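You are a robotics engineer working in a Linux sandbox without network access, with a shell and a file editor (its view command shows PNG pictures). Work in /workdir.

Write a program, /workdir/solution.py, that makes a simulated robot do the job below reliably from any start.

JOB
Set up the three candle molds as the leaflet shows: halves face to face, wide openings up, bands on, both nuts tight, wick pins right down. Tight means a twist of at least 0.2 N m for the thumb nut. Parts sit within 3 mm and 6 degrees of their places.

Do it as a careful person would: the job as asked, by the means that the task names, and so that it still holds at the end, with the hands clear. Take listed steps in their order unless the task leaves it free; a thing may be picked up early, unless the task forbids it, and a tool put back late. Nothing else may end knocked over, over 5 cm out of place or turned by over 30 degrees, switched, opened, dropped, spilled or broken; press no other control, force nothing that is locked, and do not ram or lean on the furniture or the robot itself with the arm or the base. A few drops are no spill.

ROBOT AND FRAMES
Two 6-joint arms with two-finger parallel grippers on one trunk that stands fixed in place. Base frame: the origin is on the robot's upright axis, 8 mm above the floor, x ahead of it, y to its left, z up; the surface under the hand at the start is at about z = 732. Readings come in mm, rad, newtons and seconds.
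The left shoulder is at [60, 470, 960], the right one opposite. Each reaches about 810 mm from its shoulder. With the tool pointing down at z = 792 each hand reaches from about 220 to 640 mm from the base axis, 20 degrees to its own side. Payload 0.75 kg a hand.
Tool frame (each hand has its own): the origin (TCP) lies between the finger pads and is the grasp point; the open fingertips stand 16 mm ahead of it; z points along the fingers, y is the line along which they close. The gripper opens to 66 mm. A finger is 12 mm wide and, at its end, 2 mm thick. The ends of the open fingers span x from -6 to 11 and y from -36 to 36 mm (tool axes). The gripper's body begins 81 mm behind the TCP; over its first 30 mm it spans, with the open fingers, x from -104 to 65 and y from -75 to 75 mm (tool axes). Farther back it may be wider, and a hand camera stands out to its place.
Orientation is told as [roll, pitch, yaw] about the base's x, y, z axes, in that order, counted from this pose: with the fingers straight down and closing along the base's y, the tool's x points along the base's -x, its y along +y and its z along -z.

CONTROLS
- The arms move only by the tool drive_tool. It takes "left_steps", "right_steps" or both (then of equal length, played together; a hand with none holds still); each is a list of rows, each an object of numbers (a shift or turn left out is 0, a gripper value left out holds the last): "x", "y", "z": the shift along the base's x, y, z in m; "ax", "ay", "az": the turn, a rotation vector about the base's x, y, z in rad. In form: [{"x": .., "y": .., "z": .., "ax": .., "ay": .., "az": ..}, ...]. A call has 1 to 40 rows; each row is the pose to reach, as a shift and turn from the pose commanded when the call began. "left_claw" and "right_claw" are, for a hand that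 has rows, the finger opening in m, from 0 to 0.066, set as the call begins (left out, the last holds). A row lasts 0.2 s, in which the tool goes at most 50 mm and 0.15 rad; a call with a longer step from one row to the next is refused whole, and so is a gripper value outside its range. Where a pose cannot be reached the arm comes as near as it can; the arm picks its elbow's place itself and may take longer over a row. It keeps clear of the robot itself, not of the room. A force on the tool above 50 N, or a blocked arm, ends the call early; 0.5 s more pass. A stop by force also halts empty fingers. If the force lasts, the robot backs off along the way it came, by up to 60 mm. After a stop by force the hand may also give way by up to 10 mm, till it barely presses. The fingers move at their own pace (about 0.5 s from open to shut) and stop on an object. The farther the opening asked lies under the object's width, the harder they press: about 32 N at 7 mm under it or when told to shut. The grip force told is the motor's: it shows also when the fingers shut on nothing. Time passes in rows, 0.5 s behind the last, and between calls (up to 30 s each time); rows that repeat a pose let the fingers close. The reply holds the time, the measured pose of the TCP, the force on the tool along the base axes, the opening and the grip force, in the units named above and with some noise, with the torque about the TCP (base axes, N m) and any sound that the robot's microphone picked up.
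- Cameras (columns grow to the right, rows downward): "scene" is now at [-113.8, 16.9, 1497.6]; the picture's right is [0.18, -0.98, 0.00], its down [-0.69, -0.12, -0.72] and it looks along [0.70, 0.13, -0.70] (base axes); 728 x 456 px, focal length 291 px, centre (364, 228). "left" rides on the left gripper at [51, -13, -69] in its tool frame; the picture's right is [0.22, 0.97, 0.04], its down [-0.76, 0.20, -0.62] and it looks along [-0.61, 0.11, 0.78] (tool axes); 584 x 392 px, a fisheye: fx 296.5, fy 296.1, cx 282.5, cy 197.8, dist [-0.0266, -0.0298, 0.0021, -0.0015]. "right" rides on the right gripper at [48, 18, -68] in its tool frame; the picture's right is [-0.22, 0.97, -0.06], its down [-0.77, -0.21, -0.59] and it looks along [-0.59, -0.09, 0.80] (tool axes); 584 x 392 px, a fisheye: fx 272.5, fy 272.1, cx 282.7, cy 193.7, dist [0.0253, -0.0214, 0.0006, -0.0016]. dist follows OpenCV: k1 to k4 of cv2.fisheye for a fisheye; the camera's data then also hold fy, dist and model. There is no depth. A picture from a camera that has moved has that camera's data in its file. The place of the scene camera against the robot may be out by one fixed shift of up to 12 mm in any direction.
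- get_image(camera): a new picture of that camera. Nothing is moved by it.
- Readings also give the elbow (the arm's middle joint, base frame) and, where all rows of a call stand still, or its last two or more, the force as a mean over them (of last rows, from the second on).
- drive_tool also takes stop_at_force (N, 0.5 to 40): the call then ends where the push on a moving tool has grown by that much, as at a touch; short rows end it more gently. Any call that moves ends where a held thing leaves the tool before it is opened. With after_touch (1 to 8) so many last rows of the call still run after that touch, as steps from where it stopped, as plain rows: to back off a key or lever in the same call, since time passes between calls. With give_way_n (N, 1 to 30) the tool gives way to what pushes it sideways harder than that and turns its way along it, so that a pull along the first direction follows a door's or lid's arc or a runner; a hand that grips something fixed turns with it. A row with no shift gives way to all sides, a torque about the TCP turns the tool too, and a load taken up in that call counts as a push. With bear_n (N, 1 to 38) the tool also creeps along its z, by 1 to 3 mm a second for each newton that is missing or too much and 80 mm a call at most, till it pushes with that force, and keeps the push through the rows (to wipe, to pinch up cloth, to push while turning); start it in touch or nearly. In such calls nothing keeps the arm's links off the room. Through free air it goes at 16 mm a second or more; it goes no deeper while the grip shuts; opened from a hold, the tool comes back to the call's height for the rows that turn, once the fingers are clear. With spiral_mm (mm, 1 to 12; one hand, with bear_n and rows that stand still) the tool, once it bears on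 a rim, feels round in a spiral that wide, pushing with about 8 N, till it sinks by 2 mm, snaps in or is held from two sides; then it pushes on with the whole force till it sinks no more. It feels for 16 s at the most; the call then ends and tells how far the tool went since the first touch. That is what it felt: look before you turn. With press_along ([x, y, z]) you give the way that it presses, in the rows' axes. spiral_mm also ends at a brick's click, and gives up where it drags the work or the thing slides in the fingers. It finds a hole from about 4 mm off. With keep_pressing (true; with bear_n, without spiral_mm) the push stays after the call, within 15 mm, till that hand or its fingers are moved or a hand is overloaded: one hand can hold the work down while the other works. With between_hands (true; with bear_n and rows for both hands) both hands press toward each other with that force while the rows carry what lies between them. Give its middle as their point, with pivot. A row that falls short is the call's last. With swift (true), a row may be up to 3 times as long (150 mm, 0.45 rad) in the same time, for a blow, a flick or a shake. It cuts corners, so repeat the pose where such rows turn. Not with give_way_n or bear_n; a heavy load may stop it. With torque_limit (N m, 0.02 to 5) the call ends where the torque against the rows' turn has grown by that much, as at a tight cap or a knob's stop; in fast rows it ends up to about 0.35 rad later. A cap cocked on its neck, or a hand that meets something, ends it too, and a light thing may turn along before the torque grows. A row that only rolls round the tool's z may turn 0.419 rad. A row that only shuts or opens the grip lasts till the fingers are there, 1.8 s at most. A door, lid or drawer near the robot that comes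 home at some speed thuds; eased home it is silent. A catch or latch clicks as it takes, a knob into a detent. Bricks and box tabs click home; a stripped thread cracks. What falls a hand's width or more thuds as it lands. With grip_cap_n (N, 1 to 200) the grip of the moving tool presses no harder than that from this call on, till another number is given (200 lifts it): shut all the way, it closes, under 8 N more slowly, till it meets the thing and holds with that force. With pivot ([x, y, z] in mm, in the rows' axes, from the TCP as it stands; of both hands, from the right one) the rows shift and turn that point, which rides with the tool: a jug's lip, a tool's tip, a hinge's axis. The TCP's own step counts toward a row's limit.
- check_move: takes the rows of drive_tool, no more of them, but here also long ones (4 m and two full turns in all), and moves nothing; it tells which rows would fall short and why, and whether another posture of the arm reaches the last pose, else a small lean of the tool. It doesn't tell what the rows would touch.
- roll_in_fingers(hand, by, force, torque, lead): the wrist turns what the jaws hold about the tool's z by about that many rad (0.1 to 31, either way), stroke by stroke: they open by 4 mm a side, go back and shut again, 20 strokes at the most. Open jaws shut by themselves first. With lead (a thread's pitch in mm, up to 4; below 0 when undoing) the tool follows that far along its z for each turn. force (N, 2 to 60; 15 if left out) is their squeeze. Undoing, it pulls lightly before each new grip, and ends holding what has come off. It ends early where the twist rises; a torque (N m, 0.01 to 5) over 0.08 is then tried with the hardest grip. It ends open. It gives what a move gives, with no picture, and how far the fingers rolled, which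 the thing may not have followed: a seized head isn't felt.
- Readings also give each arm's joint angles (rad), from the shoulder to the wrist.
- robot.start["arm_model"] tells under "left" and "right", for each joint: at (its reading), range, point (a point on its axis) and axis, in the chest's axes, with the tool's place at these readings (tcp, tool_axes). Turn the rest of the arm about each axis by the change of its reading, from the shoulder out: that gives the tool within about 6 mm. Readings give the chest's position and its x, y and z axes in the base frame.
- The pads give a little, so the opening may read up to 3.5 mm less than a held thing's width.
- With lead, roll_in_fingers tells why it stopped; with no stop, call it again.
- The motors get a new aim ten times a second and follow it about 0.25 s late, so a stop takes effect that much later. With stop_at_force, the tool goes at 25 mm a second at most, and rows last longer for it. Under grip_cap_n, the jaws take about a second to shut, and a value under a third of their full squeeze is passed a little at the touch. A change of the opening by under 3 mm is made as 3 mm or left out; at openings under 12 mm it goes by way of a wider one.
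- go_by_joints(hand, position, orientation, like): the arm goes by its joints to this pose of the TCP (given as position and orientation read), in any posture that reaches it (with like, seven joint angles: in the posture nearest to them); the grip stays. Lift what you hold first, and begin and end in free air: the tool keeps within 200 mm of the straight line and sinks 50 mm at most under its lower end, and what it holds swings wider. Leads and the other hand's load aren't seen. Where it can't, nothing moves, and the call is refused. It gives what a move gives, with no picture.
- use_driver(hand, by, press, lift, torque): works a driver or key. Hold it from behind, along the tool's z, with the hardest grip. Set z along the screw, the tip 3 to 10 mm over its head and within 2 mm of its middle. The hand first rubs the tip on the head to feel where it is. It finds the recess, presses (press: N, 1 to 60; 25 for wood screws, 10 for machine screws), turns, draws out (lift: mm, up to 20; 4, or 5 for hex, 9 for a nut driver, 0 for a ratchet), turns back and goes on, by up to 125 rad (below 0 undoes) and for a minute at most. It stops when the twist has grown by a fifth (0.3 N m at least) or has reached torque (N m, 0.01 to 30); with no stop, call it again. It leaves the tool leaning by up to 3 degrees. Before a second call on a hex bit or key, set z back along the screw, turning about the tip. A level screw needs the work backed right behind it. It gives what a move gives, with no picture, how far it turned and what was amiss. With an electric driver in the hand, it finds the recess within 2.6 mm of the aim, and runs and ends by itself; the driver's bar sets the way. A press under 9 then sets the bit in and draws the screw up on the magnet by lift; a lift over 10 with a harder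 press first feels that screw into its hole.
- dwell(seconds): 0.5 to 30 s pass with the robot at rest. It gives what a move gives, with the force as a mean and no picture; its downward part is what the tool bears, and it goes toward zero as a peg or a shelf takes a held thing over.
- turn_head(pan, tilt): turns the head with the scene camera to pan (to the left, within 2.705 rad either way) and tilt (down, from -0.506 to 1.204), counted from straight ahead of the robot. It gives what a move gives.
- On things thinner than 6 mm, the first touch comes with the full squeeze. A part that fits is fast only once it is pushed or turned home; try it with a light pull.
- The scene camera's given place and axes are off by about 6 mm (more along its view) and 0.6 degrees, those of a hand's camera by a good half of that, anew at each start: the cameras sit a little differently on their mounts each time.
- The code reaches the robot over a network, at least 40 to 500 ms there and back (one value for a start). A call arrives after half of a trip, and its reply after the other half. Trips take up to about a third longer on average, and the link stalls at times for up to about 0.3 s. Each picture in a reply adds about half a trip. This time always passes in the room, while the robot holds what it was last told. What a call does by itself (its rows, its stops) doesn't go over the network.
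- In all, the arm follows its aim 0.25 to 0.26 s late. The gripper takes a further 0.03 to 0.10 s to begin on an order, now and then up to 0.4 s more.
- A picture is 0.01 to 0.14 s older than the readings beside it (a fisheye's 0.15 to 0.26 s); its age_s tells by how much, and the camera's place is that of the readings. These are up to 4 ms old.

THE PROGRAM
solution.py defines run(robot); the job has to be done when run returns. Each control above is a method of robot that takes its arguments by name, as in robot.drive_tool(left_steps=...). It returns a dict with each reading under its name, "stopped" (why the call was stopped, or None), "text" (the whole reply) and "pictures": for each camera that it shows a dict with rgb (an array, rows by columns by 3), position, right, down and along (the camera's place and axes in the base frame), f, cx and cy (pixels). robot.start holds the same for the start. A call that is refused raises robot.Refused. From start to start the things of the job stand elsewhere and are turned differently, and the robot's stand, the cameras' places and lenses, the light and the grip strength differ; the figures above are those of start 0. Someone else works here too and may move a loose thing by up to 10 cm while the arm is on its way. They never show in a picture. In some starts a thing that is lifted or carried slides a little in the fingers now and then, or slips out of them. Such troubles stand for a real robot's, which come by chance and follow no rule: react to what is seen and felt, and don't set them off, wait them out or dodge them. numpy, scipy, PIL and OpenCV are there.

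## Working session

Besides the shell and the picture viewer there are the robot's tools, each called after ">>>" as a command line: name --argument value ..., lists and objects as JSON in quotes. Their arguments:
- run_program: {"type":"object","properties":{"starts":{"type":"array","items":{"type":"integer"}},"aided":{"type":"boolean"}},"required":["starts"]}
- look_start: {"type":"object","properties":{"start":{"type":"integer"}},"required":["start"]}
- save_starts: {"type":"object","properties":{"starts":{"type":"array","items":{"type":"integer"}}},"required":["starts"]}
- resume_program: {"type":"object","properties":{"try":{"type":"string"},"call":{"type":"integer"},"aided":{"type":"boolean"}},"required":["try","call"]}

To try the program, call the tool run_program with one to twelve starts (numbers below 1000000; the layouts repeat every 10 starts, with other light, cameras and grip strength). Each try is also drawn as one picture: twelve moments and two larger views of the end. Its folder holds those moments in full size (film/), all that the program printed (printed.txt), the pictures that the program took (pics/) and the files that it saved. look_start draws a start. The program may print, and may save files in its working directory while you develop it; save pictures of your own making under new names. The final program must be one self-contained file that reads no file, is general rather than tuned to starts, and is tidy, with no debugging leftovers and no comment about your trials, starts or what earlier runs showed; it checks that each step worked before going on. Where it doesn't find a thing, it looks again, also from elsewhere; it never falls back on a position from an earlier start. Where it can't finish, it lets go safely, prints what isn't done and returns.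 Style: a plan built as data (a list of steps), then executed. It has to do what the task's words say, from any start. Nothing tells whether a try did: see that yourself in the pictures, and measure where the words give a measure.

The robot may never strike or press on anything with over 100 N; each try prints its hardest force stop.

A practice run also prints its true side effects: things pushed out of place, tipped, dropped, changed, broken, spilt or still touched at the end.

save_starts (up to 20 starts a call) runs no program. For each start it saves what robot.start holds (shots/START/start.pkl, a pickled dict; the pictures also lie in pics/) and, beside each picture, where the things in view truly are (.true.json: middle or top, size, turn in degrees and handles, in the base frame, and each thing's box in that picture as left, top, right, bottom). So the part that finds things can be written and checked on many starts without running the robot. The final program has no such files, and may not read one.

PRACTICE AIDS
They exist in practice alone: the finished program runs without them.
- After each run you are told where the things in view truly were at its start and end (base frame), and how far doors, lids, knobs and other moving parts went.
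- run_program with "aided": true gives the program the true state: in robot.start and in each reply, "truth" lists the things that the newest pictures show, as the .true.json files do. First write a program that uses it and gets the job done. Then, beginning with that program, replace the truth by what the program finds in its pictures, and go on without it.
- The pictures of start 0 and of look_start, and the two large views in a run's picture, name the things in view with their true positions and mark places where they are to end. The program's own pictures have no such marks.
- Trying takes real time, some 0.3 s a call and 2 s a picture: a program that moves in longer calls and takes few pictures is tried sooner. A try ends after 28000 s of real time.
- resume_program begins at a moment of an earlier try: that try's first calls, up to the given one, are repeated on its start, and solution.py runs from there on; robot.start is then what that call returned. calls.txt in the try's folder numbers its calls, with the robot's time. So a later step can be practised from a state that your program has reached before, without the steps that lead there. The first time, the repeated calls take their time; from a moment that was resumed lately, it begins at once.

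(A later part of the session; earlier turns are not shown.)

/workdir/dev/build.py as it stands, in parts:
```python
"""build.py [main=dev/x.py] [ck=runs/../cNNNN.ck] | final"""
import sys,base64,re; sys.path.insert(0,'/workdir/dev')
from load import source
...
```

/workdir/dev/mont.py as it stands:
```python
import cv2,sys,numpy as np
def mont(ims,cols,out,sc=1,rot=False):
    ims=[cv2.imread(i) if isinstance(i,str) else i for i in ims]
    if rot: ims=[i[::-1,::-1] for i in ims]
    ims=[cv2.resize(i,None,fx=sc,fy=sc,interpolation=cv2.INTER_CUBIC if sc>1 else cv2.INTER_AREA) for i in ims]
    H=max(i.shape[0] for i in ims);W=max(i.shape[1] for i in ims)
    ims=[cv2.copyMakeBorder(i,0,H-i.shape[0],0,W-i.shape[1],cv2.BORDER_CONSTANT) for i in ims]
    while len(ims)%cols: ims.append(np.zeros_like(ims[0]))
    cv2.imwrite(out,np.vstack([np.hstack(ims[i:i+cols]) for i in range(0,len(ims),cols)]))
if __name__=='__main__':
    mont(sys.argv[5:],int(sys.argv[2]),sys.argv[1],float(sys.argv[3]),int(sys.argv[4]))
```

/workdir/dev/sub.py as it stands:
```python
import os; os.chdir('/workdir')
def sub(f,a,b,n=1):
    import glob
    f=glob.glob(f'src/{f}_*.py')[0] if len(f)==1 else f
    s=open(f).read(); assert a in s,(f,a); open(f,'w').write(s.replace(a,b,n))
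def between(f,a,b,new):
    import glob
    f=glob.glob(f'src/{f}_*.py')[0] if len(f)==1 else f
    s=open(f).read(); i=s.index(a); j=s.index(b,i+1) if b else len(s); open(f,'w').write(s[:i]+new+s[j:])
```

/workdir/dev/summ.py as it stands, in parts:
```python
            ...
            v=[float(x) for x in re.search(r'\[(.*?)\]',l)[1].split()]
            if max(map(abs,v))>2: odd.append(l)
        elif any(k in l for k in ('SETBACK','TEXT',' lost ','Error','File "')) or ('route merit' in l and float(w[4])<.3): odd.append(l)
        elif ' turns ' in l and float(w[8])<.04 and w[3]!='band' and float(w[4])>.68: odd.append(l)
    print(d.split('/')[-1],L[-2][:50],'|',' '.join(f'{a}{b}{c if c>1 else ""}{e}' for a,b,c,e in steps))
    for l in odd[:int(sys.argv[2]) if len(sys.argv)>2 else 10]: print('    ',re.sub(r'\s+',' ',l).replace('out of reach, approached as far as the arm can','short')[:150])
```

```bash
cd /workdir && python3 - <<'E'
import sys; sys.path.insert(0,'/workdir/dev')
from sub import sub
sub('dev/summ.py',"('SETBACK','TEXT',' lost '","('SETBACK','TEXT','DROP ',' lost '")
sub('dev/summ.py',"if max(map(abs,v))>2: odd","if max(map(abs,v))>2.4 and w[3]!='nut': odd")
sub('dev/summ.py',"    for l in odd[:int","""    seen=set(); odd=[l for l in odd if 'TEXT heard' not in l or '|' in l]
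    odd=[l for l in odd if not ('SETBACK' in l and (l.split('SETBACK')[1] in seen or seen.add(l.split('SETBACK')[1]))) and 'slipped out' not in l]
    for l in odd[:int""")
E
python3 dev/summ.py 026 16
```

```text
026_start14 739 2173s ===== returned cpu 297 | 0 1LR 2L 3L 4L 5L 6L 6L 7LL 7LLL 8R 8R 9R 10R 11L 12R 12RL 12 12 12 12 12 12 12 12 12 12
     233 632s TEXT heard: thud | stopped in row 8 (left hand): the held thing left the tool; the commanded pose is now the measured one
     299 814s DROP half [458.6 291.8 899.1]
     383 1043s DROP band [369.9 40.7 875.2]
     419 1151s sits band [-0.7 0.6 -3.2 -0.8 1.0 -5.0] [2.0 2.5 0.5]
     503 1335s sits plate [1.5 2.4 1.6 1.5 3.1 1.2] [0.1 0.1 0.2]
     505 1339s sits plate [0.7 4.3 1.4 0.7 4.0 -0.6] [-0.6 0.4 -0.1]
     522 1384s DROP bridge [287.4 -8.9 933.3]
     552 1490s SETBACK the bridge isn't where it was
     571 1575s sits bridge [465.9 175.5 -122.0 -33.5 40.7 -104.6] [-33.7 110.2 -112.8]
     577 1596s SETBACK the bridge can't be moved out of the way
     589 1640s sits bridge [465.8 176.0 -122.4 -33.4 40.8 -104.7] [-33.8 110.2 -112.8]
     607 1704s sits bridge [466.1 175.8 -122.3 -33.5 40.9 -104.6] [-33.7 110.2 -112.8]
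     625 1768s sits bridge [466.2 175.6 -122.2 -33.6 40.9 -104.8] [-33.6 110.0 -113.0]
     643 1831s sits bridge [466.4 175.7 -122.2 -33.5 41.0 -104.9] [-33.6 110.2 -112.9]
     661 1895s sits bridge [466.3 175.8 -122.3 -33.5 40.9 -104.9] [-33.6 110.1 -112.9]
     679 1959s sits bridge [466.3 175.8 -122.4 -33.5 40.9 -104.9] [-33.6 110.1 -112.9]
026_start16 1192 3611s ===== returned cpu 325 | 0 1L 2L 3L 4R 4L 5L 6RR 7L 7LL 8R 9L 9L 9L 9L 10LL 11L 12L 13L 14 15R 15R 15R 16 17 18t.23 19t.39 20t.40 21L 21L3 21L3 22L 23 23 23 23 23 23 23 23 23 23 23 23
     159 508s DROP half [509.5 -285.0 882.5]
     282 851s TEXT stopped in row 5 (left hand): the held thing left the tool; the commanded pose is now the measured one
     374 1104s DROP band [560.4 388.9 873.4]
     403 1189s TEXT stopped in row 1 (left hand): the held thing left the tool; the commanded pose is now the measured one
     427 1275s TEXT stopped in row 5 (left hand): the held thing left the tool; the commanded pose is now the measured one
     500 1457s sits band [3.2 1.1 0.4 2.9 0.9 -4.7] [-0.9 6.8 -0.3]
     652 1895s DROP nut [447.5 -174.9 858.4]
     670 1957s SETBACK the nut isn't where it was
     838 2418s DROP pin [625.1 322.7 942.9]
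     917 2605s SETBACK the pin doesn't sit right
     932 2659s lost pin [244.5 103.2 831.5]
     994 2803s sits pin [-80.7 -21.7 -26.0] [-20.5 7.9 98.9]
     1038 2929s SETBACK the pin can't be reached
026_start19 482 1449s ===== returned cpu 185 | 0 1LR 2L 3L 4L 4LL 5L 5LL 6LL 7 7 7 7 7 7 7 7 7 7 7 7
     168 442s DROP half [371.7 325.3 911.8]
     238 627s TEXT stopped in row 5 (left hand): the held thing left the tool; the commanded pose is now the measured one
     339 910s SETBACK the half can't be reached
026_start25 1111 3050s ===== returned cpu 324 | 0 1RR 2L 3L 4L 5L 6L 7LL 7LLL7 8R 8RR 9R 10R 11L 12R 12R 12RL 13RL 14 15R3 16 17 18t.41 19t.39 20t.46 21R 22R 22R 23 23 23 23 23 23 23 23 23 23 23 23
     243 650s DROP half [435.3 322.7 912.0]
     373 961s DROP band [522.5 -185.8 925.6]
     505 1293s DROP bridge [365.1 -117.6 938.8]
     521 1363s sits bridge [206.8 232.9 -133.8 -45.5 6.7 -21.2] [49.5 -79.8 -49.3]
     529 1389s SETBACK the bridge isn't where it was
     908 2316s DROP pin [569.7 -258.9 924.8]
     937 2396s route merit 0.15 left [156.0 30.1 936.6] [290.0 500.0 1040.0] [260.3 13.4 1001.8] 0 110 125 3.71 20 0.11 8 42 2
     960 2442s lost pin [603.2 -236.4 737.0]
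     968 2468s SETBACK the pin can't be reached
```

```bash
cd /workdir && ls runs/026_start14/film | tail -3; for s in 14 16 19 25; do grep "turns" runs/026_start$s/trace.txt | tail -1 | awk -v s=$s '{printf "runs/026_start%s/o%04d.jpg ", s, $1}'; done > /tmp/f; cat /tmp/f; python3 dev/mont.py v/a.png 2 0.55 0 $(cat /tmp/f)
```

```text
09_1661s.png
10_2046s.png
11_2174s.png
runs/026_start14/o0737.jpg runs/026_start16/o1189.jpg runs/026_start19/o0478.jpg runs/026_start25/o1109.jpg 
```

View /workdir/v/a.png

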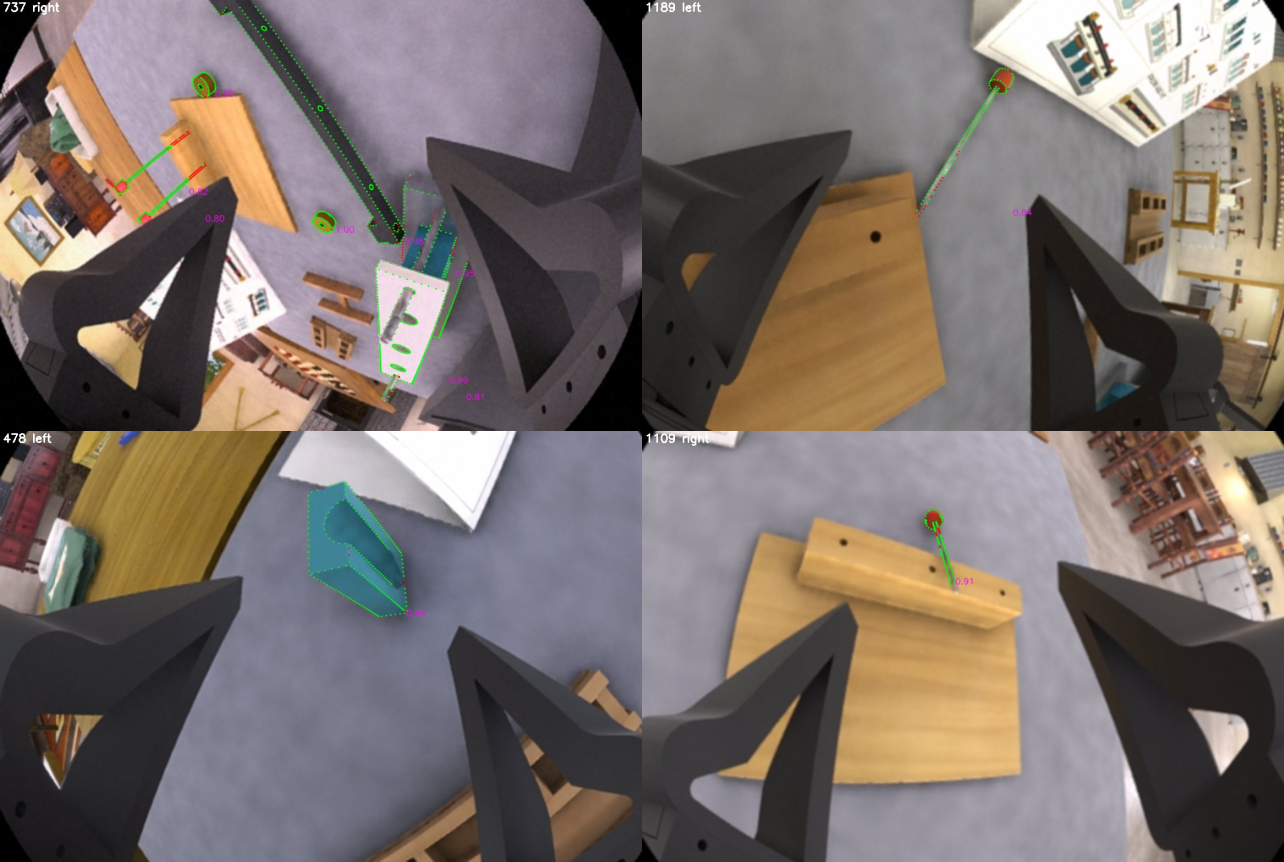

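```bash
cd /workdir && awk '$1>=838 && $1<=1000' runs/026_start16/trace.txt | grep -v "sink\|doubt\|width\b.* of\|settle miss" | sed 's/ [0-9]*s / /; s/  */ /g; s/ width.*//; s/ up \[.*//' | cut -c1-110 | tr '\n' '|'; echo; awk '$1>=880 && $1<=912' runs/026_start16/trace.txt | grep "sink\|home" | sed 's/ [0-9]*s / /; s/  */ /g' | tr '\n' '|'
```

```text
838 DROP pin [625.1 322.7 942.9]|839 TEXT heard: thud, thud|840 SETBACK the pin has slipped out|844 look left *base:0.90/1|847 look right *base:0.94/1|849 look left|849 found pin [689.0 262.9 751.5] 0.97|849 found pin [693.5 693.6 758.7] 0.99|849 ===== 21 push the left wick pin right down cpu 228|851 look left *pin:0.90/1|851 turns pin 0.92 by 0 lead 1.04 up 1.00|851 pick pin [639.6 418.6 823.7] left rating 0.60 lean 30.00|853 look left base:0.80/0 *pin:0.88/1|856 reach miss [2.9 -1.0 3.8] attempt 1 [-1.6 0.4 2.6 -1.1 -3.3 -1.6]|859 ===== holding cpu 231|860 look left base:0.78/0 *pin:0.78/2|861 look left base:0.77/0 *pin:0.78/0|863 look left *pin:0.73/3|864 look left *pin:0.76/2|866 look right *pin:0.37/0|868 look right *pin:0.93/32|873 settled [0.9 -1.7 127.7] attempt 1|882 settled [0.5 -0.0 126.5] attempt 2|889 look left *pin:0.71/1|890 look left *pin:0.75/6|892 look right *pin:0.46/0|894 look right *pin:0.50/0|897 settled [0.4 0.8 127.2] attempt 3|910 home [5.1 -11.8 2.8]|913 look left *pin:0.15/0|915 look left base:0.68/0 *pin:0.83/41|917 look left base:0.96/1 *pin:0.24/4 pin:0.54/1 half:0.40/0|917 SETBACK the pin doesn't sit right|921 look left *base:0.89/1 pin:0.53/29|925 look right *base:0.92/0 band:0.52/1|925 ===== 21 push the left wick pin right down cpu 238|928 look left base:0.90/0 *pin:0.88/34|928 turns pin 0.86 by 0 lead 0.79 up 0.98|930 look left base:0.91/0 half:0.44/1 *pin:0.17/3|930 turns pin 0.56 by 0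 lead 0.66 up 0.99|932 look left base:0.90/0 half:0.41/4 half:0.54/0 *pin:0.91/35|932 turns pin 0.56 by 0 lead 0.63 up 1.00|932 lost pin [244.5 103.2 831.5]|934 look left base:0.82/0|934 found pin [235.3 82.0 805.9] 0.93|936 look left *pin:0.79/1|936 turns pin 0.78 by 0 lead 0.91 up 1.00|936 pick pin [631.9 481.1 823.9] left rating 0.61 lean 30.00|938 look left base:0.74/0 half:0.42/0 half:0.28/0 *pin:0.87/2|940 look left base:0.44/16 half:0.39/0 half:0.33/0 *pin:0.84/1|942 reach miss [-1.1 0.8 -4.4] attempt 0 [0.2 -7.0 5.6 -2.2 -4.0 -1.8]|945 ===== holding cpu 251|946 look left base:0.66/0 half:0.40/0 *pin:0.75/1|947 look left base:0.66/0 half:0.41/0 *pin:0.76/0 pin:0.55/0|949 look left base:0.68/1 *pin:0.72/1 band:0.05/0|950 look left base:0.68/1 *pin:0.73/1 band:0.05/0|952 look right base:0.61/2 *pin:0.50/2|954 look right bridge:0.84/47 base:0.74/0 *pin:0.53/15|959 settled [0.5 0.9 126.9] attempt 1|963 settled [0.2 0.5 127.2] attempt 2|967 look left *pin:0.77/10|968 look left *pin:0.79/0|970 look right *pin:0.78/12|970 route merit 0.45 right [236.6 11.3 939.5] [326.0 42.7 919.6] [274.5 104.1 1032.0] 110 110 125 11.33 26 0.2|973 look right base:0.79/1 *pin:0.88/2|975 settled [0.6 -0.0 127.8] attempt 3|989 home [0.3 -0.1 0.4]|992 look left base:0.65/0 *pin:0.85/1|992 sits pin [0.2 1.0 0.1] [-0.9 -0.6 0.2]|992 ===== 22 push the middle wick pin right down cpu 256|994 look left base:0.78/1 *pin:0.88/16|994 turns pin 0.90 by 0 lead 1.01 up 0.94|994 sits pin [-80.7 -21.7 -26.0] [-20.5 7.9 98.9]|996 look left base:0.88/0 band:0.31/0 *pin:0.89/15|996 turns pin 0.90 by 0 lead 1.04 up 0.90|996 pick pin [211.4 85.7 810.9] left rating 0.28 lean 4.62|998 look left base:0.99/0 *pin:0.90/1|
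883 sink [-0.2 1.0 116.5]|884 sink [-0.5 0.5 103.5]|885 sink [0.2 1.3 92.2]|886 sink [0.5 1.6 88.9]|887 sink [0.7 2.8 88.4]|898 sink [0.4 -0.2 116.1]|899 sink [-0.1 0.6 103.7]|900 sink [0.2 -0.2 91.7]|901 sink [0.5 -1.3 80.5]|902 sink [1.0 -2.0 69.0]|903 sink [0.9 -2.9 57.2]|904 sink [1.5 -3.9 46.6]|905 sink [2.3 -5.0 35.7]|906 sink [2.9 -6.5 24.7]|907 sink [3.8 -9.2 14.6]|908 sink [5.1 -11.0 5.0]|909 sink [5.0 -12.2 2.8]|910 home [5.1 -11.8 2.8]|
```

```bash
cd /workdir && wc -l src/*.py && cat src/g_room.py
```

```text
   172 src/a_geometry.py
   235 src/b_shapes.py
   275 src/c_vision.py
   172 src/d_belief.py
   138 src/e_arms.py
   205 src/f_scene.py
   193 src/g_room.py
   209 src/h_rig.py
   281 src/i_hands.py
   571 src/j_job.py
    62 src/k_plan.py
  2513 total
# --------------------------------------------------------------------------
# Grips, clearances, routes and viewpoints
# --------------------------------------------------------------------------

BACK_OFF, SPARE_OPENING = 45, 10


class Body:
    """Solids that move with the tool."""

    def __init__(self, solids):
        self.planes = np.vstack([solid.planes for solid in solids])
        self.starts = np.cumsum([0] + [len(solid.planes) for solid in solids[:-1]])
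        self.corners = np.vstack([solid.corners for solid in solids])
        self.low, self.high = self.corners.min(0), self.corners.max(0)

    def gap(self, T, cloud):
        points, reach = apply(inverse(T), cloud[:, :3]), cloud[:, 3:] + 40
        near = ((points > self.low - reach) & (points < self.high + reach)).all(1)
        distances = np.maximum.reduceat(self.planes[:, :3] @ points[near].T + self.planes[:, 3:], self.starts)
        return (distances - cloud[near, 3]).min(initial=40)

    def lowest(self, T):
        return (self.corners @ T[2, :3]).min() + T[2, 3]


PALM = Body(HAND_BODY)


class Grip:
    """A way to hold a part: the tool is turned by R in the part's frame, with its point tip at the part's point."""

    def __init__(self, point, R, tip, width, merit):
        self.point, self.R, self.reach, self.width, self.merit = np.array(point, float), R, R @ tip, width, merit

    def tool(self, T, scale, nearly=4 * DEG):
        """The tool's pose for a part at T; a part that seems nearly level is taken as level."""
        up = T[:3, :3] @ np.round(T[2, :3])
        R = (rot(np.cross(up, Z)) if angle(up, Z) < nearly else np.eye(3)) @ T[:3, :3]
        return pose(apply(T, scale * self.point) - R @ self.reach, R @ self.R)


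def grips(points, headings, width, leans, merit=1.0, depth=0, camera_above=1.0, ways=(1, -1), tip=TIP, sides=AS_IS):
    """Grips in which the fingers close along a heading and their tips pass a point by some depth.

    They lean either way, with the camera on either side, and count less the farther they are from the first lean.
    """
    both_ways = sorted({way * lean for lean in leans for way in ways})
    return [Grip(point, side @ rot((across - 90) * DEG * Z) @ rot(lean * DEG * Y) @ TOOL_DOWN @ rot(roll * DEG * Z),
                 tip - depth * Z, width,
                 merit * (1 - abs(abs(lean) - leans[0]) / 200) * (camera_above if lean * (roll - 90) < 0 else 1))
            for side, point, across, lean, roll in itertools.product(sides, points, headings, both_ways, (0, 180))]


# fitting: grips in which a part can be put in its place; others: grips that only do for moving it;
# alike: turns that leave it the same; lift: how far it is first raised; keys: the points that have to line up;
# play: how far (mm, degrees) it may lie from the middle of its seat.
Handling = namedtuple("Handling", "fitting others alike lift keys play")
HANDLING = {
    "half": Handling(
        grips([(0, 0, 70)], [0], 42, (25, 32, 15, 40, 0), camera_above=0.8)
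        + grips([(-16, 0, 70), (16, 0, 70)], [90], 19, (0, 15, 30), 0.6),
        grips([(0, 0, 72)], [0], 42, (55, 68, 80), 0.9, depth=5)
        + grips([(0, 0, 72)], [-24, 24], 46, (55, 68, 80), 0.6, depth=12)
        + grips([(0, 0, 72)], [-45, 45], 43, (68, 55, 80), 0.4, depth=18)
        + grips([(-16, 0, 72), (16, 0, 72)], [90], 19, (45, 55, 68, 80), 0.7)
        + grips([(-16, 0, 76), (16, 0, 76)], [78, 102], 20, (35, 50), 0.5)
        + grips([(0, 0, 45), (0, 0, 15)], [0], 42, (90, 65, 120, 150), 0.4, depth=5)
        + grips([(-16, 0, 15), (16, 0, 15)], [90], 19, (90, 65, 120, 150), 0.3),
        AS_IS, 40, [(-21, 0, 0), (21, 0, 0)], ((0.5, 0.4, 0.3), (0.5, 0.4, 0.7))),
    "band": Handling(
        grips([(0, 0, 4)], [90], 45.8, (0, 12, 24, 33)) + grips([(0, 0, 4)], [0], 49.6, (0, 12, 24, 33)),
        grips([(0, -21.4, 4), (0, 21.4, 4)], [90], 3, (0, 20, 35), 0.5)
        + grips([(-23.3, 0, 4), (23.3, 0, 4)], [0], 3, (0, 20, 35), 0.5)
        + grips([(0, 0, 7)], [90], 45.8, (40, 46), 0.4) + grips([(0, 0, 7)], [0], 49.6, (40, 46), 0.4),
        turns(Z, 0, 180), 30, [(-21, 0, 0), (21, 0, 0)], ((0.9, 0.8, 0.4), 1)),
    "plate": Handling(
        grips([(0, 0, -4)], [90], 52, (0, 10, 20, 28, 35)) + grips([(0, 0, 1.5)], [90], 52, (0, 10, 20, 28, 35), 0.7),
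        grips([(-45, 0, 1.5), (45, 0, 1.5)], [90], 52, (0, 20, 35), 0.2),
        turns(Z, 0, 180), 30, [(x, 0, 0) for x in STUDS], (0.4, (0.4, 0.1, 0.15))),
    "bridge": Handling(
        grips([(0, 0, 10)], [90], 16, (0, 10, 20, 28, 35)),
        grips([(-45, 0, 10), (45, 0, 10)], [90], 16, (0, 20, 35), 0.2)
        + grips([(-95, 0, 8), (95, 0, 8)], [90], 16, (0, 20, 35), 0.06)
        + grips([(-60, 0, 20), (60, 0, 20)], [90], 14, (20, 0, 35), 0.3, depth=4, sides=turns(X, 90, -90, 180)),
        turns(Z, 0, 180), 30, [(x, 0, 0) for x in STUDS], (0.4, (0.4, 0.1, 0.15))),
    "nut": Handling(
        grips([(0, 0, 4.5)], [90], 28, [0], tip=TIP * Z)[:1],
        grips([(0, 0, 6)], [90], 28, (15, 28, 36), 0.9, ways=[1])
        + grips([(0, 0, 8.5)], [90], 28, (45, 50, 135, 130, 180), 0.5, ways=[1]),
        turns(Z, *range(0, 360, 30)), 30, [(0, 0, 0)], (0.3, 1)),
    "pin": Handling(
        grips([(0, 0, 129)], [90], 15, (15, 30, 45, 60, 75), depth=4, ways=[1]),
        grips([(0, 0, 130)], [90], 15, (90, 115), 0.4, depth=4, ways=[1]),
        turns(Z, *range(0, 360, 15)), 45, [(0, 0, 0)], (0.5, 0.4)),
}


def arm_gap(arm, q, body, cloud):
    """How near the hand, its load or the forearm come to the balls of a cloud."""
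    T, places, _ = arm.chain(q)
    along = unit(places[3] - places[2])
    beside = cloud[:, :3] - places[2]
    beside -= np.outer(np.clip(beside @ along, 0, arm.fore), along)
    return min(body.gap(T, cloud), (norm(beside, axis=1) - cloud[:, 3]).min() - 45)


class Room:
    """What stands in a hand's way just now."""

    def __init__(self, scene, without=(), arm=None):
        self.table = scene.kit.table
        self.walls, self.snags = [SLAB] + scene.walls, scene.snags
        parts = [part for part in scene.parts if part not in without and part.trust > 0]
        self.cloud = np.vstack([SLAB_EDGE, scene.pin_block] + [part.cloud() for part in parts]
                               + ([] if arm is None else [arm.cloud()]))

    def gap(self, arm, q, body):
        T = arm.forward(q)
        return min(arm_gap(arm, q, body, self.cloud), arm.own_gap(q, body), PALM.lowest(T) - self.table - 3,
                   *(wall.distance(apply(T, body.corners)).min() for wall in self.walls))

    def rate(self, arm, T, width, lift):
        """From 0 to 1: how well the hand can take or leave a part at this tool pose."""
        body = open_hand(round(min(width + SPARE_OPENING, WIDE_OPEN)))
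        if body.lowest(T) < self.table - 3 or arm.slack(arm.joints(T)) < 0:
            return 0
        poses = [backed(T, BACK_OFF), backed(T, BACK_OFF / 2), T] + [shifted(T, h * lift * Z) for h in (0.3, 0.6, 1)]
        path = [arm.joints(P) for P in poses]
        slack = arm.path_slack(path)
        if slack < 0:
            return 0
        gap = min(self.gap(arm, q, body) for q in path)
        snags = sum(norm(log(inverse(snag) @ T) / np.repeat((20, 0.5), 3)) < 1 for snag in self.snags)
        return (ramp(gap, 0, 8) * (0.1 + 0.9 * ramp(slack, 0, 0.25)) * 0.3 ** snags
                * (0.3 + 0.7 * ramp(PALM.lowest(T) - self.table, 12, 25)))

    def way_up(self, arm, T, body, back, level):
        """The postures from a tool pose, first back along the fingers and then up to a level over the table."""
        P = backed(T, back)
        return ([arm.joints(T)] + arm.line(T, P) * (back > 0)
                + arm.line(P, arm.raised(P, self.table + level - body.lowest(P))))

    def route(self, arm, T, body):
        """A path to a tool pose, by way of the lowest level that is clear, and how well it keeps its distance."""
        start, best = arm.pose(), (-np.inf, None)
        near = max(norm(apply(start, body.corners) - apply(T, body.corners), axis=1)) < 70
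        for out, back, level in itertools.product((0, 110), (0, 110), (0, 125, 180, 230)[not near:]):
            up, down = self.way_up(arm, start, body, back, level), self.way_up(arm, T, body, out, level)[::-1]
            across = arm.swing(up[-1], down[0])
            path = [arm.angles()] + up[1:] + across + down[1:]
            gaps = np.array([self.gap(arm, q, body) for q in path])
            gone = np.clip(np.arange(len(path)) + 1 - len(up), 0, len(across))
            needs = np.minimum(min(gaps[0], 10) + 6 * gone, gaps[-1].clip(1, 10) + 6 * (len(across) - gone)).clip(max=25)
            merit = 1 + min(0, ((gaps - needs) / needs.clip(5)).min()) + 4 * min(0, arm.path_slack(path) + 0.05)
            if merit > best[0]:
                best = merit, path[1:]
                self.why = out, back, level, gaps.min(), gaps.argmin(), arm.path_slack(path), len(up), len(across), len(down)  # DEV
            if merit > 0.7:
                break
        return best

    def vantage(self, arm, points, solids, distance, slope, blind=0 * X):
        """A tool pose from which the camera sees the points, best from that far and steep, not along blind."""
        target, now, options = points.mean(0), arm.angles(), []
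        gaze = rot(np.cross(unit(TIP + 18 * X - arm.camera.value[:3, 3]), Z))
        for yaw, down, spin in itertools.product(range(0, 360, 20), range(15, 90, 15), range(0, 360, 60)):
            look = rot(yaw * DEG * Z) @ rot((90 + down) * DEG * Y)
            R = look @ rot(spin * DEG * Z) @ gaze
            for farther in (1, 1.3, 1.7, 2.2):
                T = pose(target - farther * distance * look[:, 2] - R @ arm.camera.value[:3, 3], R)
                q = arm.joints(T)
                if arm.slack(q) > 0.1:
                    options.append((1.5 * farther + abs(down - slope) / 30 + 0.12 * norm(q - now)
                                    + norm(backed(T, arm.hand)[:3, 3] - arm.shoulder) / 300
                                    + 3 * (unit(look[:2, 2]) @ blind[:2]) ** 2, T, q))
        body, best, blocked = open_hand(WIDE_OPEN), (np.inf, None), 0
        for cost, T, q in sorted(options, key=lambda option: option[0]):
            if cost > best[0] or blocked > 20:
                break
            if body.lowest(T) > self.table + 60 and self.gap(arm, q, body) > 25:
                to_camera = inverse(T @ arm.camera.value)
                seen = apply(to_camera, points)
                cost += 5 * hidden(seen, in_the_way([s.placed(to_camera) for s in solids], seen), 1, 6).mean()
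                if cost < best[0] and self.route(arm, T, body)[0] > 0.4:
                    best = cost, T
                blocked += cost < best[0]
        return best[1]


@lru_cache(None)
def open_hand(opening):
    return Body(hand_solids(opening))
```

```bash
cd /workdir && cat src/i_hands.py
```

```text
# --------------------------------------------------------------------------
# Picking parts up and putting them down
# --------------------------------------------------------------------------

Hold = namedtuple("Hold", "rating arm grip turn")
NO_HOLD, ANY_HOLD = Hold(0, None, None, None), Hold(1, None, None, None)


def best_pair(takes, leaves=None):
    """The hold that does best both for taking and for leaving a part."""
    leaves = dict.fromkeys(takes, ANY_HOLD) if leaves is None else leaves
    return max((hold._replace(rating=hold.rating * leaves[key].rating * hold.grip.merit)
                for key, hold in takes.items() if key in leaves), key=lambda hold: hold.rating, default=NO_HOLD)


class Hands(Rig):
    def holds(self, room, name, T, lift, keys):
        """Of the (arm, grip) pairs, those that work on a part at T, best first."""
        found = []
        for arm, grip in keys:
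            best = NO_HOLD
            for turn in HANDLING[name].alike:
                rating = room.rate(arm, grip.tool(T @ pose(R=turn), self.kit.scale), grip.width * self.kit.scale, lift)
                if rating > best.rating:
                    best = Hold(rating, arm, grip, turn)
                if rating == 1:
                    break
            found += [best] * int(best.rating > 0)
        return {hold[1:3]: hold for hold in sorted(found, key=lambda hold: -hold.rating * hold.grip.merit)}

    def takes(self, part, without=()):
        handling = HANDLING[part.name]
        return self.holds(Room(self, [part, *without]), part.name, part.pose(), handling.lift,
                          itertools.product(self.arms, handling.fitting + handling.others))

    def free_space(self, keep_out=None):
        """For each cell of the table, how far the bare mat reaches around it."""
        bare = (np.abs(self.table_tones()) < (0.035, 0.035, 0.35)).all(-1)
        taken = np.vstack([other.cloud()[:, :2] for other in self.parts if other.parent not in self.arms])
        bare &= cKDTree(taken).query(GRID[..., :2])[0] > CELL
        for solid in self.base.solids()[:1] + [keep_out] * (keep_out is not None):
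            bare &= solid.distance(WORK_AREA + (self.kit.table + 10) * Z).reshape(bare.shape) > 0
        return CELL * ndimage.distance_transform_edt(bare)

    def bare_places(self, part, space, rests):
        """Poses in which the part could rest on the bare mat, with how roomy they are (0 to 1), in random order."""
        places = []
        for spot in chance.permutation(GRID[(space > 25) & (GRID[..., 0] < 620)])[:1500]:
            R = rot(chance.uniform(-np.pi, np.pi) * Z) @ chance.choice(rests)
            T = part.shape.resting(R, spot + self.kit.table * Z)
            cells = (part.cloud(T)[::3, :2] - GRID[0, 0, :2]) / CELL
            least = ndimage.map_coordinates(space, cells.T, order=1).min()
            if least > 14:
                places.append((0.3 + 0.7 * ramp(least, 14, 45), T))
        return places

    def stopover(self, part, takes, leaves, keep_out=None):
        """The best hold and place for putting a part on the table, as near upright as can be, to be taken anew."""
        space, best = self.free_space(keep_out), (0, None, None)
        rests = KINDS[part.name].rests[part.name == "pin":]
        for _, alike in itertools.groupby(rests, lambda R: round(R[2, 2])):
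            if takes and best[0] == 0:
                best = self.best_place(part, takes, leaves, self.bare_places(part, space, list(alike)))
        return best

    def best_place(self, part, takes, leaves, places):
        firsts, seconds = ([key for arm in self.arms for key in [key for key in holds if key[0] is arm][:8]]
                           for holds in (takes, leaves))
        room, limit, best = Room(self, [part]), best_pair(takes).rating, (0, None, None)
        reach = [max(min(norm((arm.shoulder - T[:3, 3])[:2]) for arm, _ in keys) for keys in (firsts, seconds or firsts))
                 for _, T in places]
        places = sorted(((roominess * (1 - ramp(abs(far - 400), 100, 350)), T)
                         for (roominess, T), far in zip(places, reach)), key=lambda place: -round(place[0], 1))
        for tried, (roominess, T) in enumerate(places):
            if best[0] > limit * roominess * (1 - tried / 400):
                break
            first = best_pair(takes, self.holds(room, part.name, T, 30, firsts))
            if first.rating * roominess > best[0]:
                second = best_pair(self.holds(room, part.name, T, 30, seconds), leaves)
                rating = first.rating * roominess * (0.01 + second.rating)
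                if rating > best[0]:
                    best = rating, first, T
        return best

    def pick(self, part, hold, lift=0):
        """Take a part from where it lies, or from the other hand."""
        arm, giver, width = hold.arm, part.parent, hold.grip.width * self.kit.scale
        part.relabel(hold.turn)
        T = hold.grip.tool(part.pose(), self.kit.scale)
        note('pick', part.name, part.middle(), arm.side, 'rating', hold.rating, 'lean', angle(T[:3, 2], -Z) / DEG, 'width', width, 'camera', 'above' if T[2, 0] > 0 else 'below')  # DEV
        self.travel(arm, backed(T, BACK_OFF), WIDE_OPEN)
        for _ in range(3):
            fit = self.look(arm, part)[1].get(part)
            before, T = T, hold.grip.tool(part.pose(), self.kit.scale)
            change = log(inverse(before) @ T)
            if fit is None or not fit.good() or norm(change[:3]) > 20 or norm(change[3:]) > 15 * DEG:
                raise Trouble(f"the {part.name} isn't where it was")
            if norm(change[:3]) < 3:
                break
            self.glide(arm, backed(T, BACK_OFF))
        self.glide(arm, backed(T, 32), opening=width + SPARE_OPENING + 4)
        self.reach_in(arm, T)
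        part.attach(arm)
        part.width = width
        self.set_fingers({arm: 0})
        note('  width', arm.opening, 'of', width)  # DEV
        part.shake(1.5, 2)
        part.slip(2, 3)
        if abs(arm.opening + 1 - width) > 6:
            self.snags.append(T)
            self.let_go(arm, giver)
            raise Trouble(f"the fingers missed the {part.name}")
        if giver:
            self.draw_back(giver, 2.5 * BACK_OFF)
        self.glide(arm, shifted(T, max(lift, HANDLING[part.name].lift) * Z), 8)

    def reach_in(self, arm, T):
        """Bring the open fingers round a part: line them up, go in, and stop if they meet something."""
        def miss():
            return apply(inverse(T) @ arm.pose(), TIP) - TIP

        if norm(miss()[:2]) > 3:
            self.settle(arm, backed(T, 30), within=3)
        for attempt in range(3):
            self.glide(arm, T, 6, gain=0)
            if norm(miss()) > 4: note('  reach miss', miss(), 'attempt', attempt, arm.trim * 1000)  # DEV
            if norm(miss()) > SNAG * (1 if attempt else 1.5):
                self.snags.append(T)
                self.glide(arm, backed(T, BACK_OFF))
                raise Trouble("something is in the fingers' way")
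            arm.note_lag(0.4 if attempt else 0.6)
            if norm(miss()) < 1.4:
                break

    def draw_back(self, arm, mm=BACK_OFF):
        self.set_fingers({arm: arm.opening + SPARE_OPENING})
        self.glide(arm, backed(arm.pose(), mm), 8)

    def let_go(self, arm, parent):
        """Leave the held part with its new parent."""
        part = self.held(arm)
        part.attach(parent)
        part.shake(1.5, 2)
        self.draw_back(arm)

    def hand_over(self, part, takes, leaves):
        """Pick a part up and pass it to the other hand in the air, so that it can be left; gives that arm."""
        pairs = [pair for pair in itertools.product(takes.values(), leaves.values()) if pair[0].arm is not pair[1].arm]
        room, best = Room(self, [part]), (0,)
        for pair in itertools.islice(itertools.cycle(pairs), 6000):
            first, second = pair
            T = pose(chance.normal((390, 0, self.kit.table + 220), 35), rot(chance.normal(0, 2, 3)))
            tools = [hold.grip.tool(T, self.kit.scale) for hold in pair]
            giving, taking = first.arm.joints(tools[0]), second.arm.joints(tools[1])
            slack = min(first.arm.slack(giving), second.arm.slack(taking),
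                        first.arm.slack(first.arm.joints(backed(tools[0], 2.5 * BACK_OFF))))
            rating = first.rating * second.rating * ramp(slack, 0, 0.5)
            if rating > best[0]:
                rating *= ramp(arm_gap(second.arm, taking, open_hand(WIDE_OPEN), first.arm.cloud(giving)), 0, 30)
            if rating > best[0]:
                rating *= min(room.rate(hold.arm, tool, hold.grip.width, 30) for hold, tool in zip(pair, tools))
                best = max(best, (rating, first, second, T), key=lambda option: option[0])
        if best[0] == 0:
            raise Trouble(f"the {part.name} can't be turned upright")
        _, first, second, T = best
        note('  hand over', best[0], T[:3, 3], 'up', T[:3, 2])  # DEV
        self.pick(part, first)
        self.check_load(first.arm)
        self.travel(first.arm, T @ inverse(part.value))
        self.check_load(first.arm)
        self.pick(part, second._replace(turn=np.eye(3)))
        self.park(first.arm)
        return second.arm

    def check_load(self, arm):
        """See how the part sits in the fingers; tells whether it was made out."""
        part = self.held(arm)
        for least in (CLEAR_SCORE, KEEP_SCORE, KEEP_SCORE):
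            self.check_fingers(arm)
            fit = self.look(arm, part)[1].get(part)
            if fit and fit.good() and fit.score > least:
                return True
            part.slip(6, 12)
        return False

    def best_turn(self, arm, T, lift):
        """Of the poses that look the same as T, the one in which the held part is best left."""
        part = self.held(arm)
        room = Room(self, [part])
        options = [T @ pose(R=turn) for turn in HANDLING[part.name].alike]
        ratings = [room.rate(arm, P @ inverse(part.value), arm.opening, lift) for P in options]
        if max(ratings) == 0:
            raise Trouble(f"the {part.name} can't be put there as it is held")
        return options[np.argmax(ratings)]

    def put_down(self, arm, T):
        part = self.held(arm)
        self.check_load(arm)
        T = self.best_turn(arm, T, 25)
        note('put down', part.name, T[:3, 3])  # DEV
        self.travel(arm, shifted(T, 25 * Z) @ inverse(part.value))
        self.check_load(arm)
        T = shifted(T, (self.kit.table - apply(T, part.shape.corners)[:, 2].min()) * Z)
        self.settle(arm, shifted(T, 6 * Z) @ inverse(part.value), within=2)
        self.glide(arm, shifted(T, -4 * Z) @ inverse(part.value), 2, gain=0)
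        note('  rests at', part.pose()[2, 3] - T[2, 3], 'up', T[2, 2])  # DEV
        self.let_go(arm, None)

    def put_away(self, arm):
        """Put the held part on any bare place."""
        part = self.held(arm)
        space, room = self.free_space(), Room(self, [part])
        for rest in KINDS[part.name].rests[part.name == "pin":]:
            places = self.bare_places(part, space, [rest @ turn for turn in HANDLING[part.name].alike])
            ratings = [roominess * room.rate(arm, T @ inverse(part.value), arm.opening, 25)
                       / (600 + norm(T[:3, 3] - part.middle())) for roominess, T in places]
            if any(ratings):
                return self.put_down(arm, places[np.argmax(ratings)][1])
        return self.put_anyhow(arm)

    def put_anyhow(self, arm):
        """Lower the held part, as it hangs, onto the barest spot nearby."""
        part = self.held(arm)
        merits = self.free_space() - 0.2 * norm((GRID - part.middle())[..., :2], axis=-1)
        T = part.shape.resting(part.pose()[:3, :3], WORK_AREA[merits.argmax()] + self.kit.table * Z) @ inverse(part.value)
        self.travel(arm, shifted(T, max(0, self.kit.table + 3 - open_hand(WIDE_OPEN).lowest(T)) * Z))
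        self.draw_back(arm)
        self.drop(part)

    def fetch(self, name, T, lift):
        """Pick up a part of this kind so that it can be left at T; gives the arm."""
        inspected = []
        for _ in range(12):
            self.search_for(name)
            near = [part for part in self.loose(name) if norm(part.pose()[:2, 3] - T[:2, 3]) < 25]
            leaves = self.holds(Room(self, near), name, T, lift, itertools.product(self.arms, HANDLING[name].fitting))
            if not leaves:
                raise Trouble(f"the place for the {name} can't be reached")
            takes = {part: self.takes(part) for part in near or self.loose(name)}
            part = max(takes, key=lambda part: min(best_pair(takes[part], leaves).rating, 0.7) + 0.1 * part.trust
                       + 0.3 * best_pair(takes[part]).rating + 0.2 * (part in inspected))
            if part not in inspected:
                self.inspect(part)
                inspected.append(part)
                continue
            if name == "bridge" and takes[part] and not part.upright:
                return self.hand_over(part, takes[part], leaves)
            hold = best_pair(takes[part], leaves)
            if hold.rating < (0.03 if name == "pin" else 0.3):
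                rating, first, place = self.stopover(part, takes[part], leaves)
                note('  direct', hold.rating, 'stopover', rating, 'leaves', [round(h.rating, 2) for h in leaves.values()][:3])  # DEV
                if rating > 1.5 * hold.rating:
                    self.pick(part, first, lift * bool(near))
                    self.put_down(first.arm, place)
                    inspected.remove(part)
                    continue
            if hold.rating > 0.02:
                self.pick(part, hold, lift * bool(near))
                return hold.arm
            self.make_room(part)
        raise Trouble(f"no {name} could be taken")

    def make_room(self, part):
        """Move a neighbour that keeps the hand from a part."""
        middle = part.middle()
        near = sorted((other for other in self.loose() if other not in (part, self.base)),
                      key=lambda other: norm(other.cloud()[:, :2] - middle[:2], axis=1).min())
        for count, neighbour in enumerate(near[:5], 1):
            if best_pair(self.takes(part, near[:count])).rating > 0.05:
                return self.set_aside(neighbour, block((-150, -150, -99), (150, 150, 99)).placed(pose(middle)))
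        raise Trouble(f"the {part.name} can't be reached")

    def set_aside(self, part, keep_out):
        if not self.inspect(part):
            return
        from_above = dict.fromkeys(itertools.product(self.arms, HANDLING[part.name].fitting[:2]), ANY_HOLD)
        _, hold, place = self.stopover(part, self.takes(part), from_above, keep_out)
        if hold is None:
            raise Trouble(f"the {part.name} can't be moved out of the way")
        self.pick(part, hold)
        self.put_down(hold.arm, place)
```

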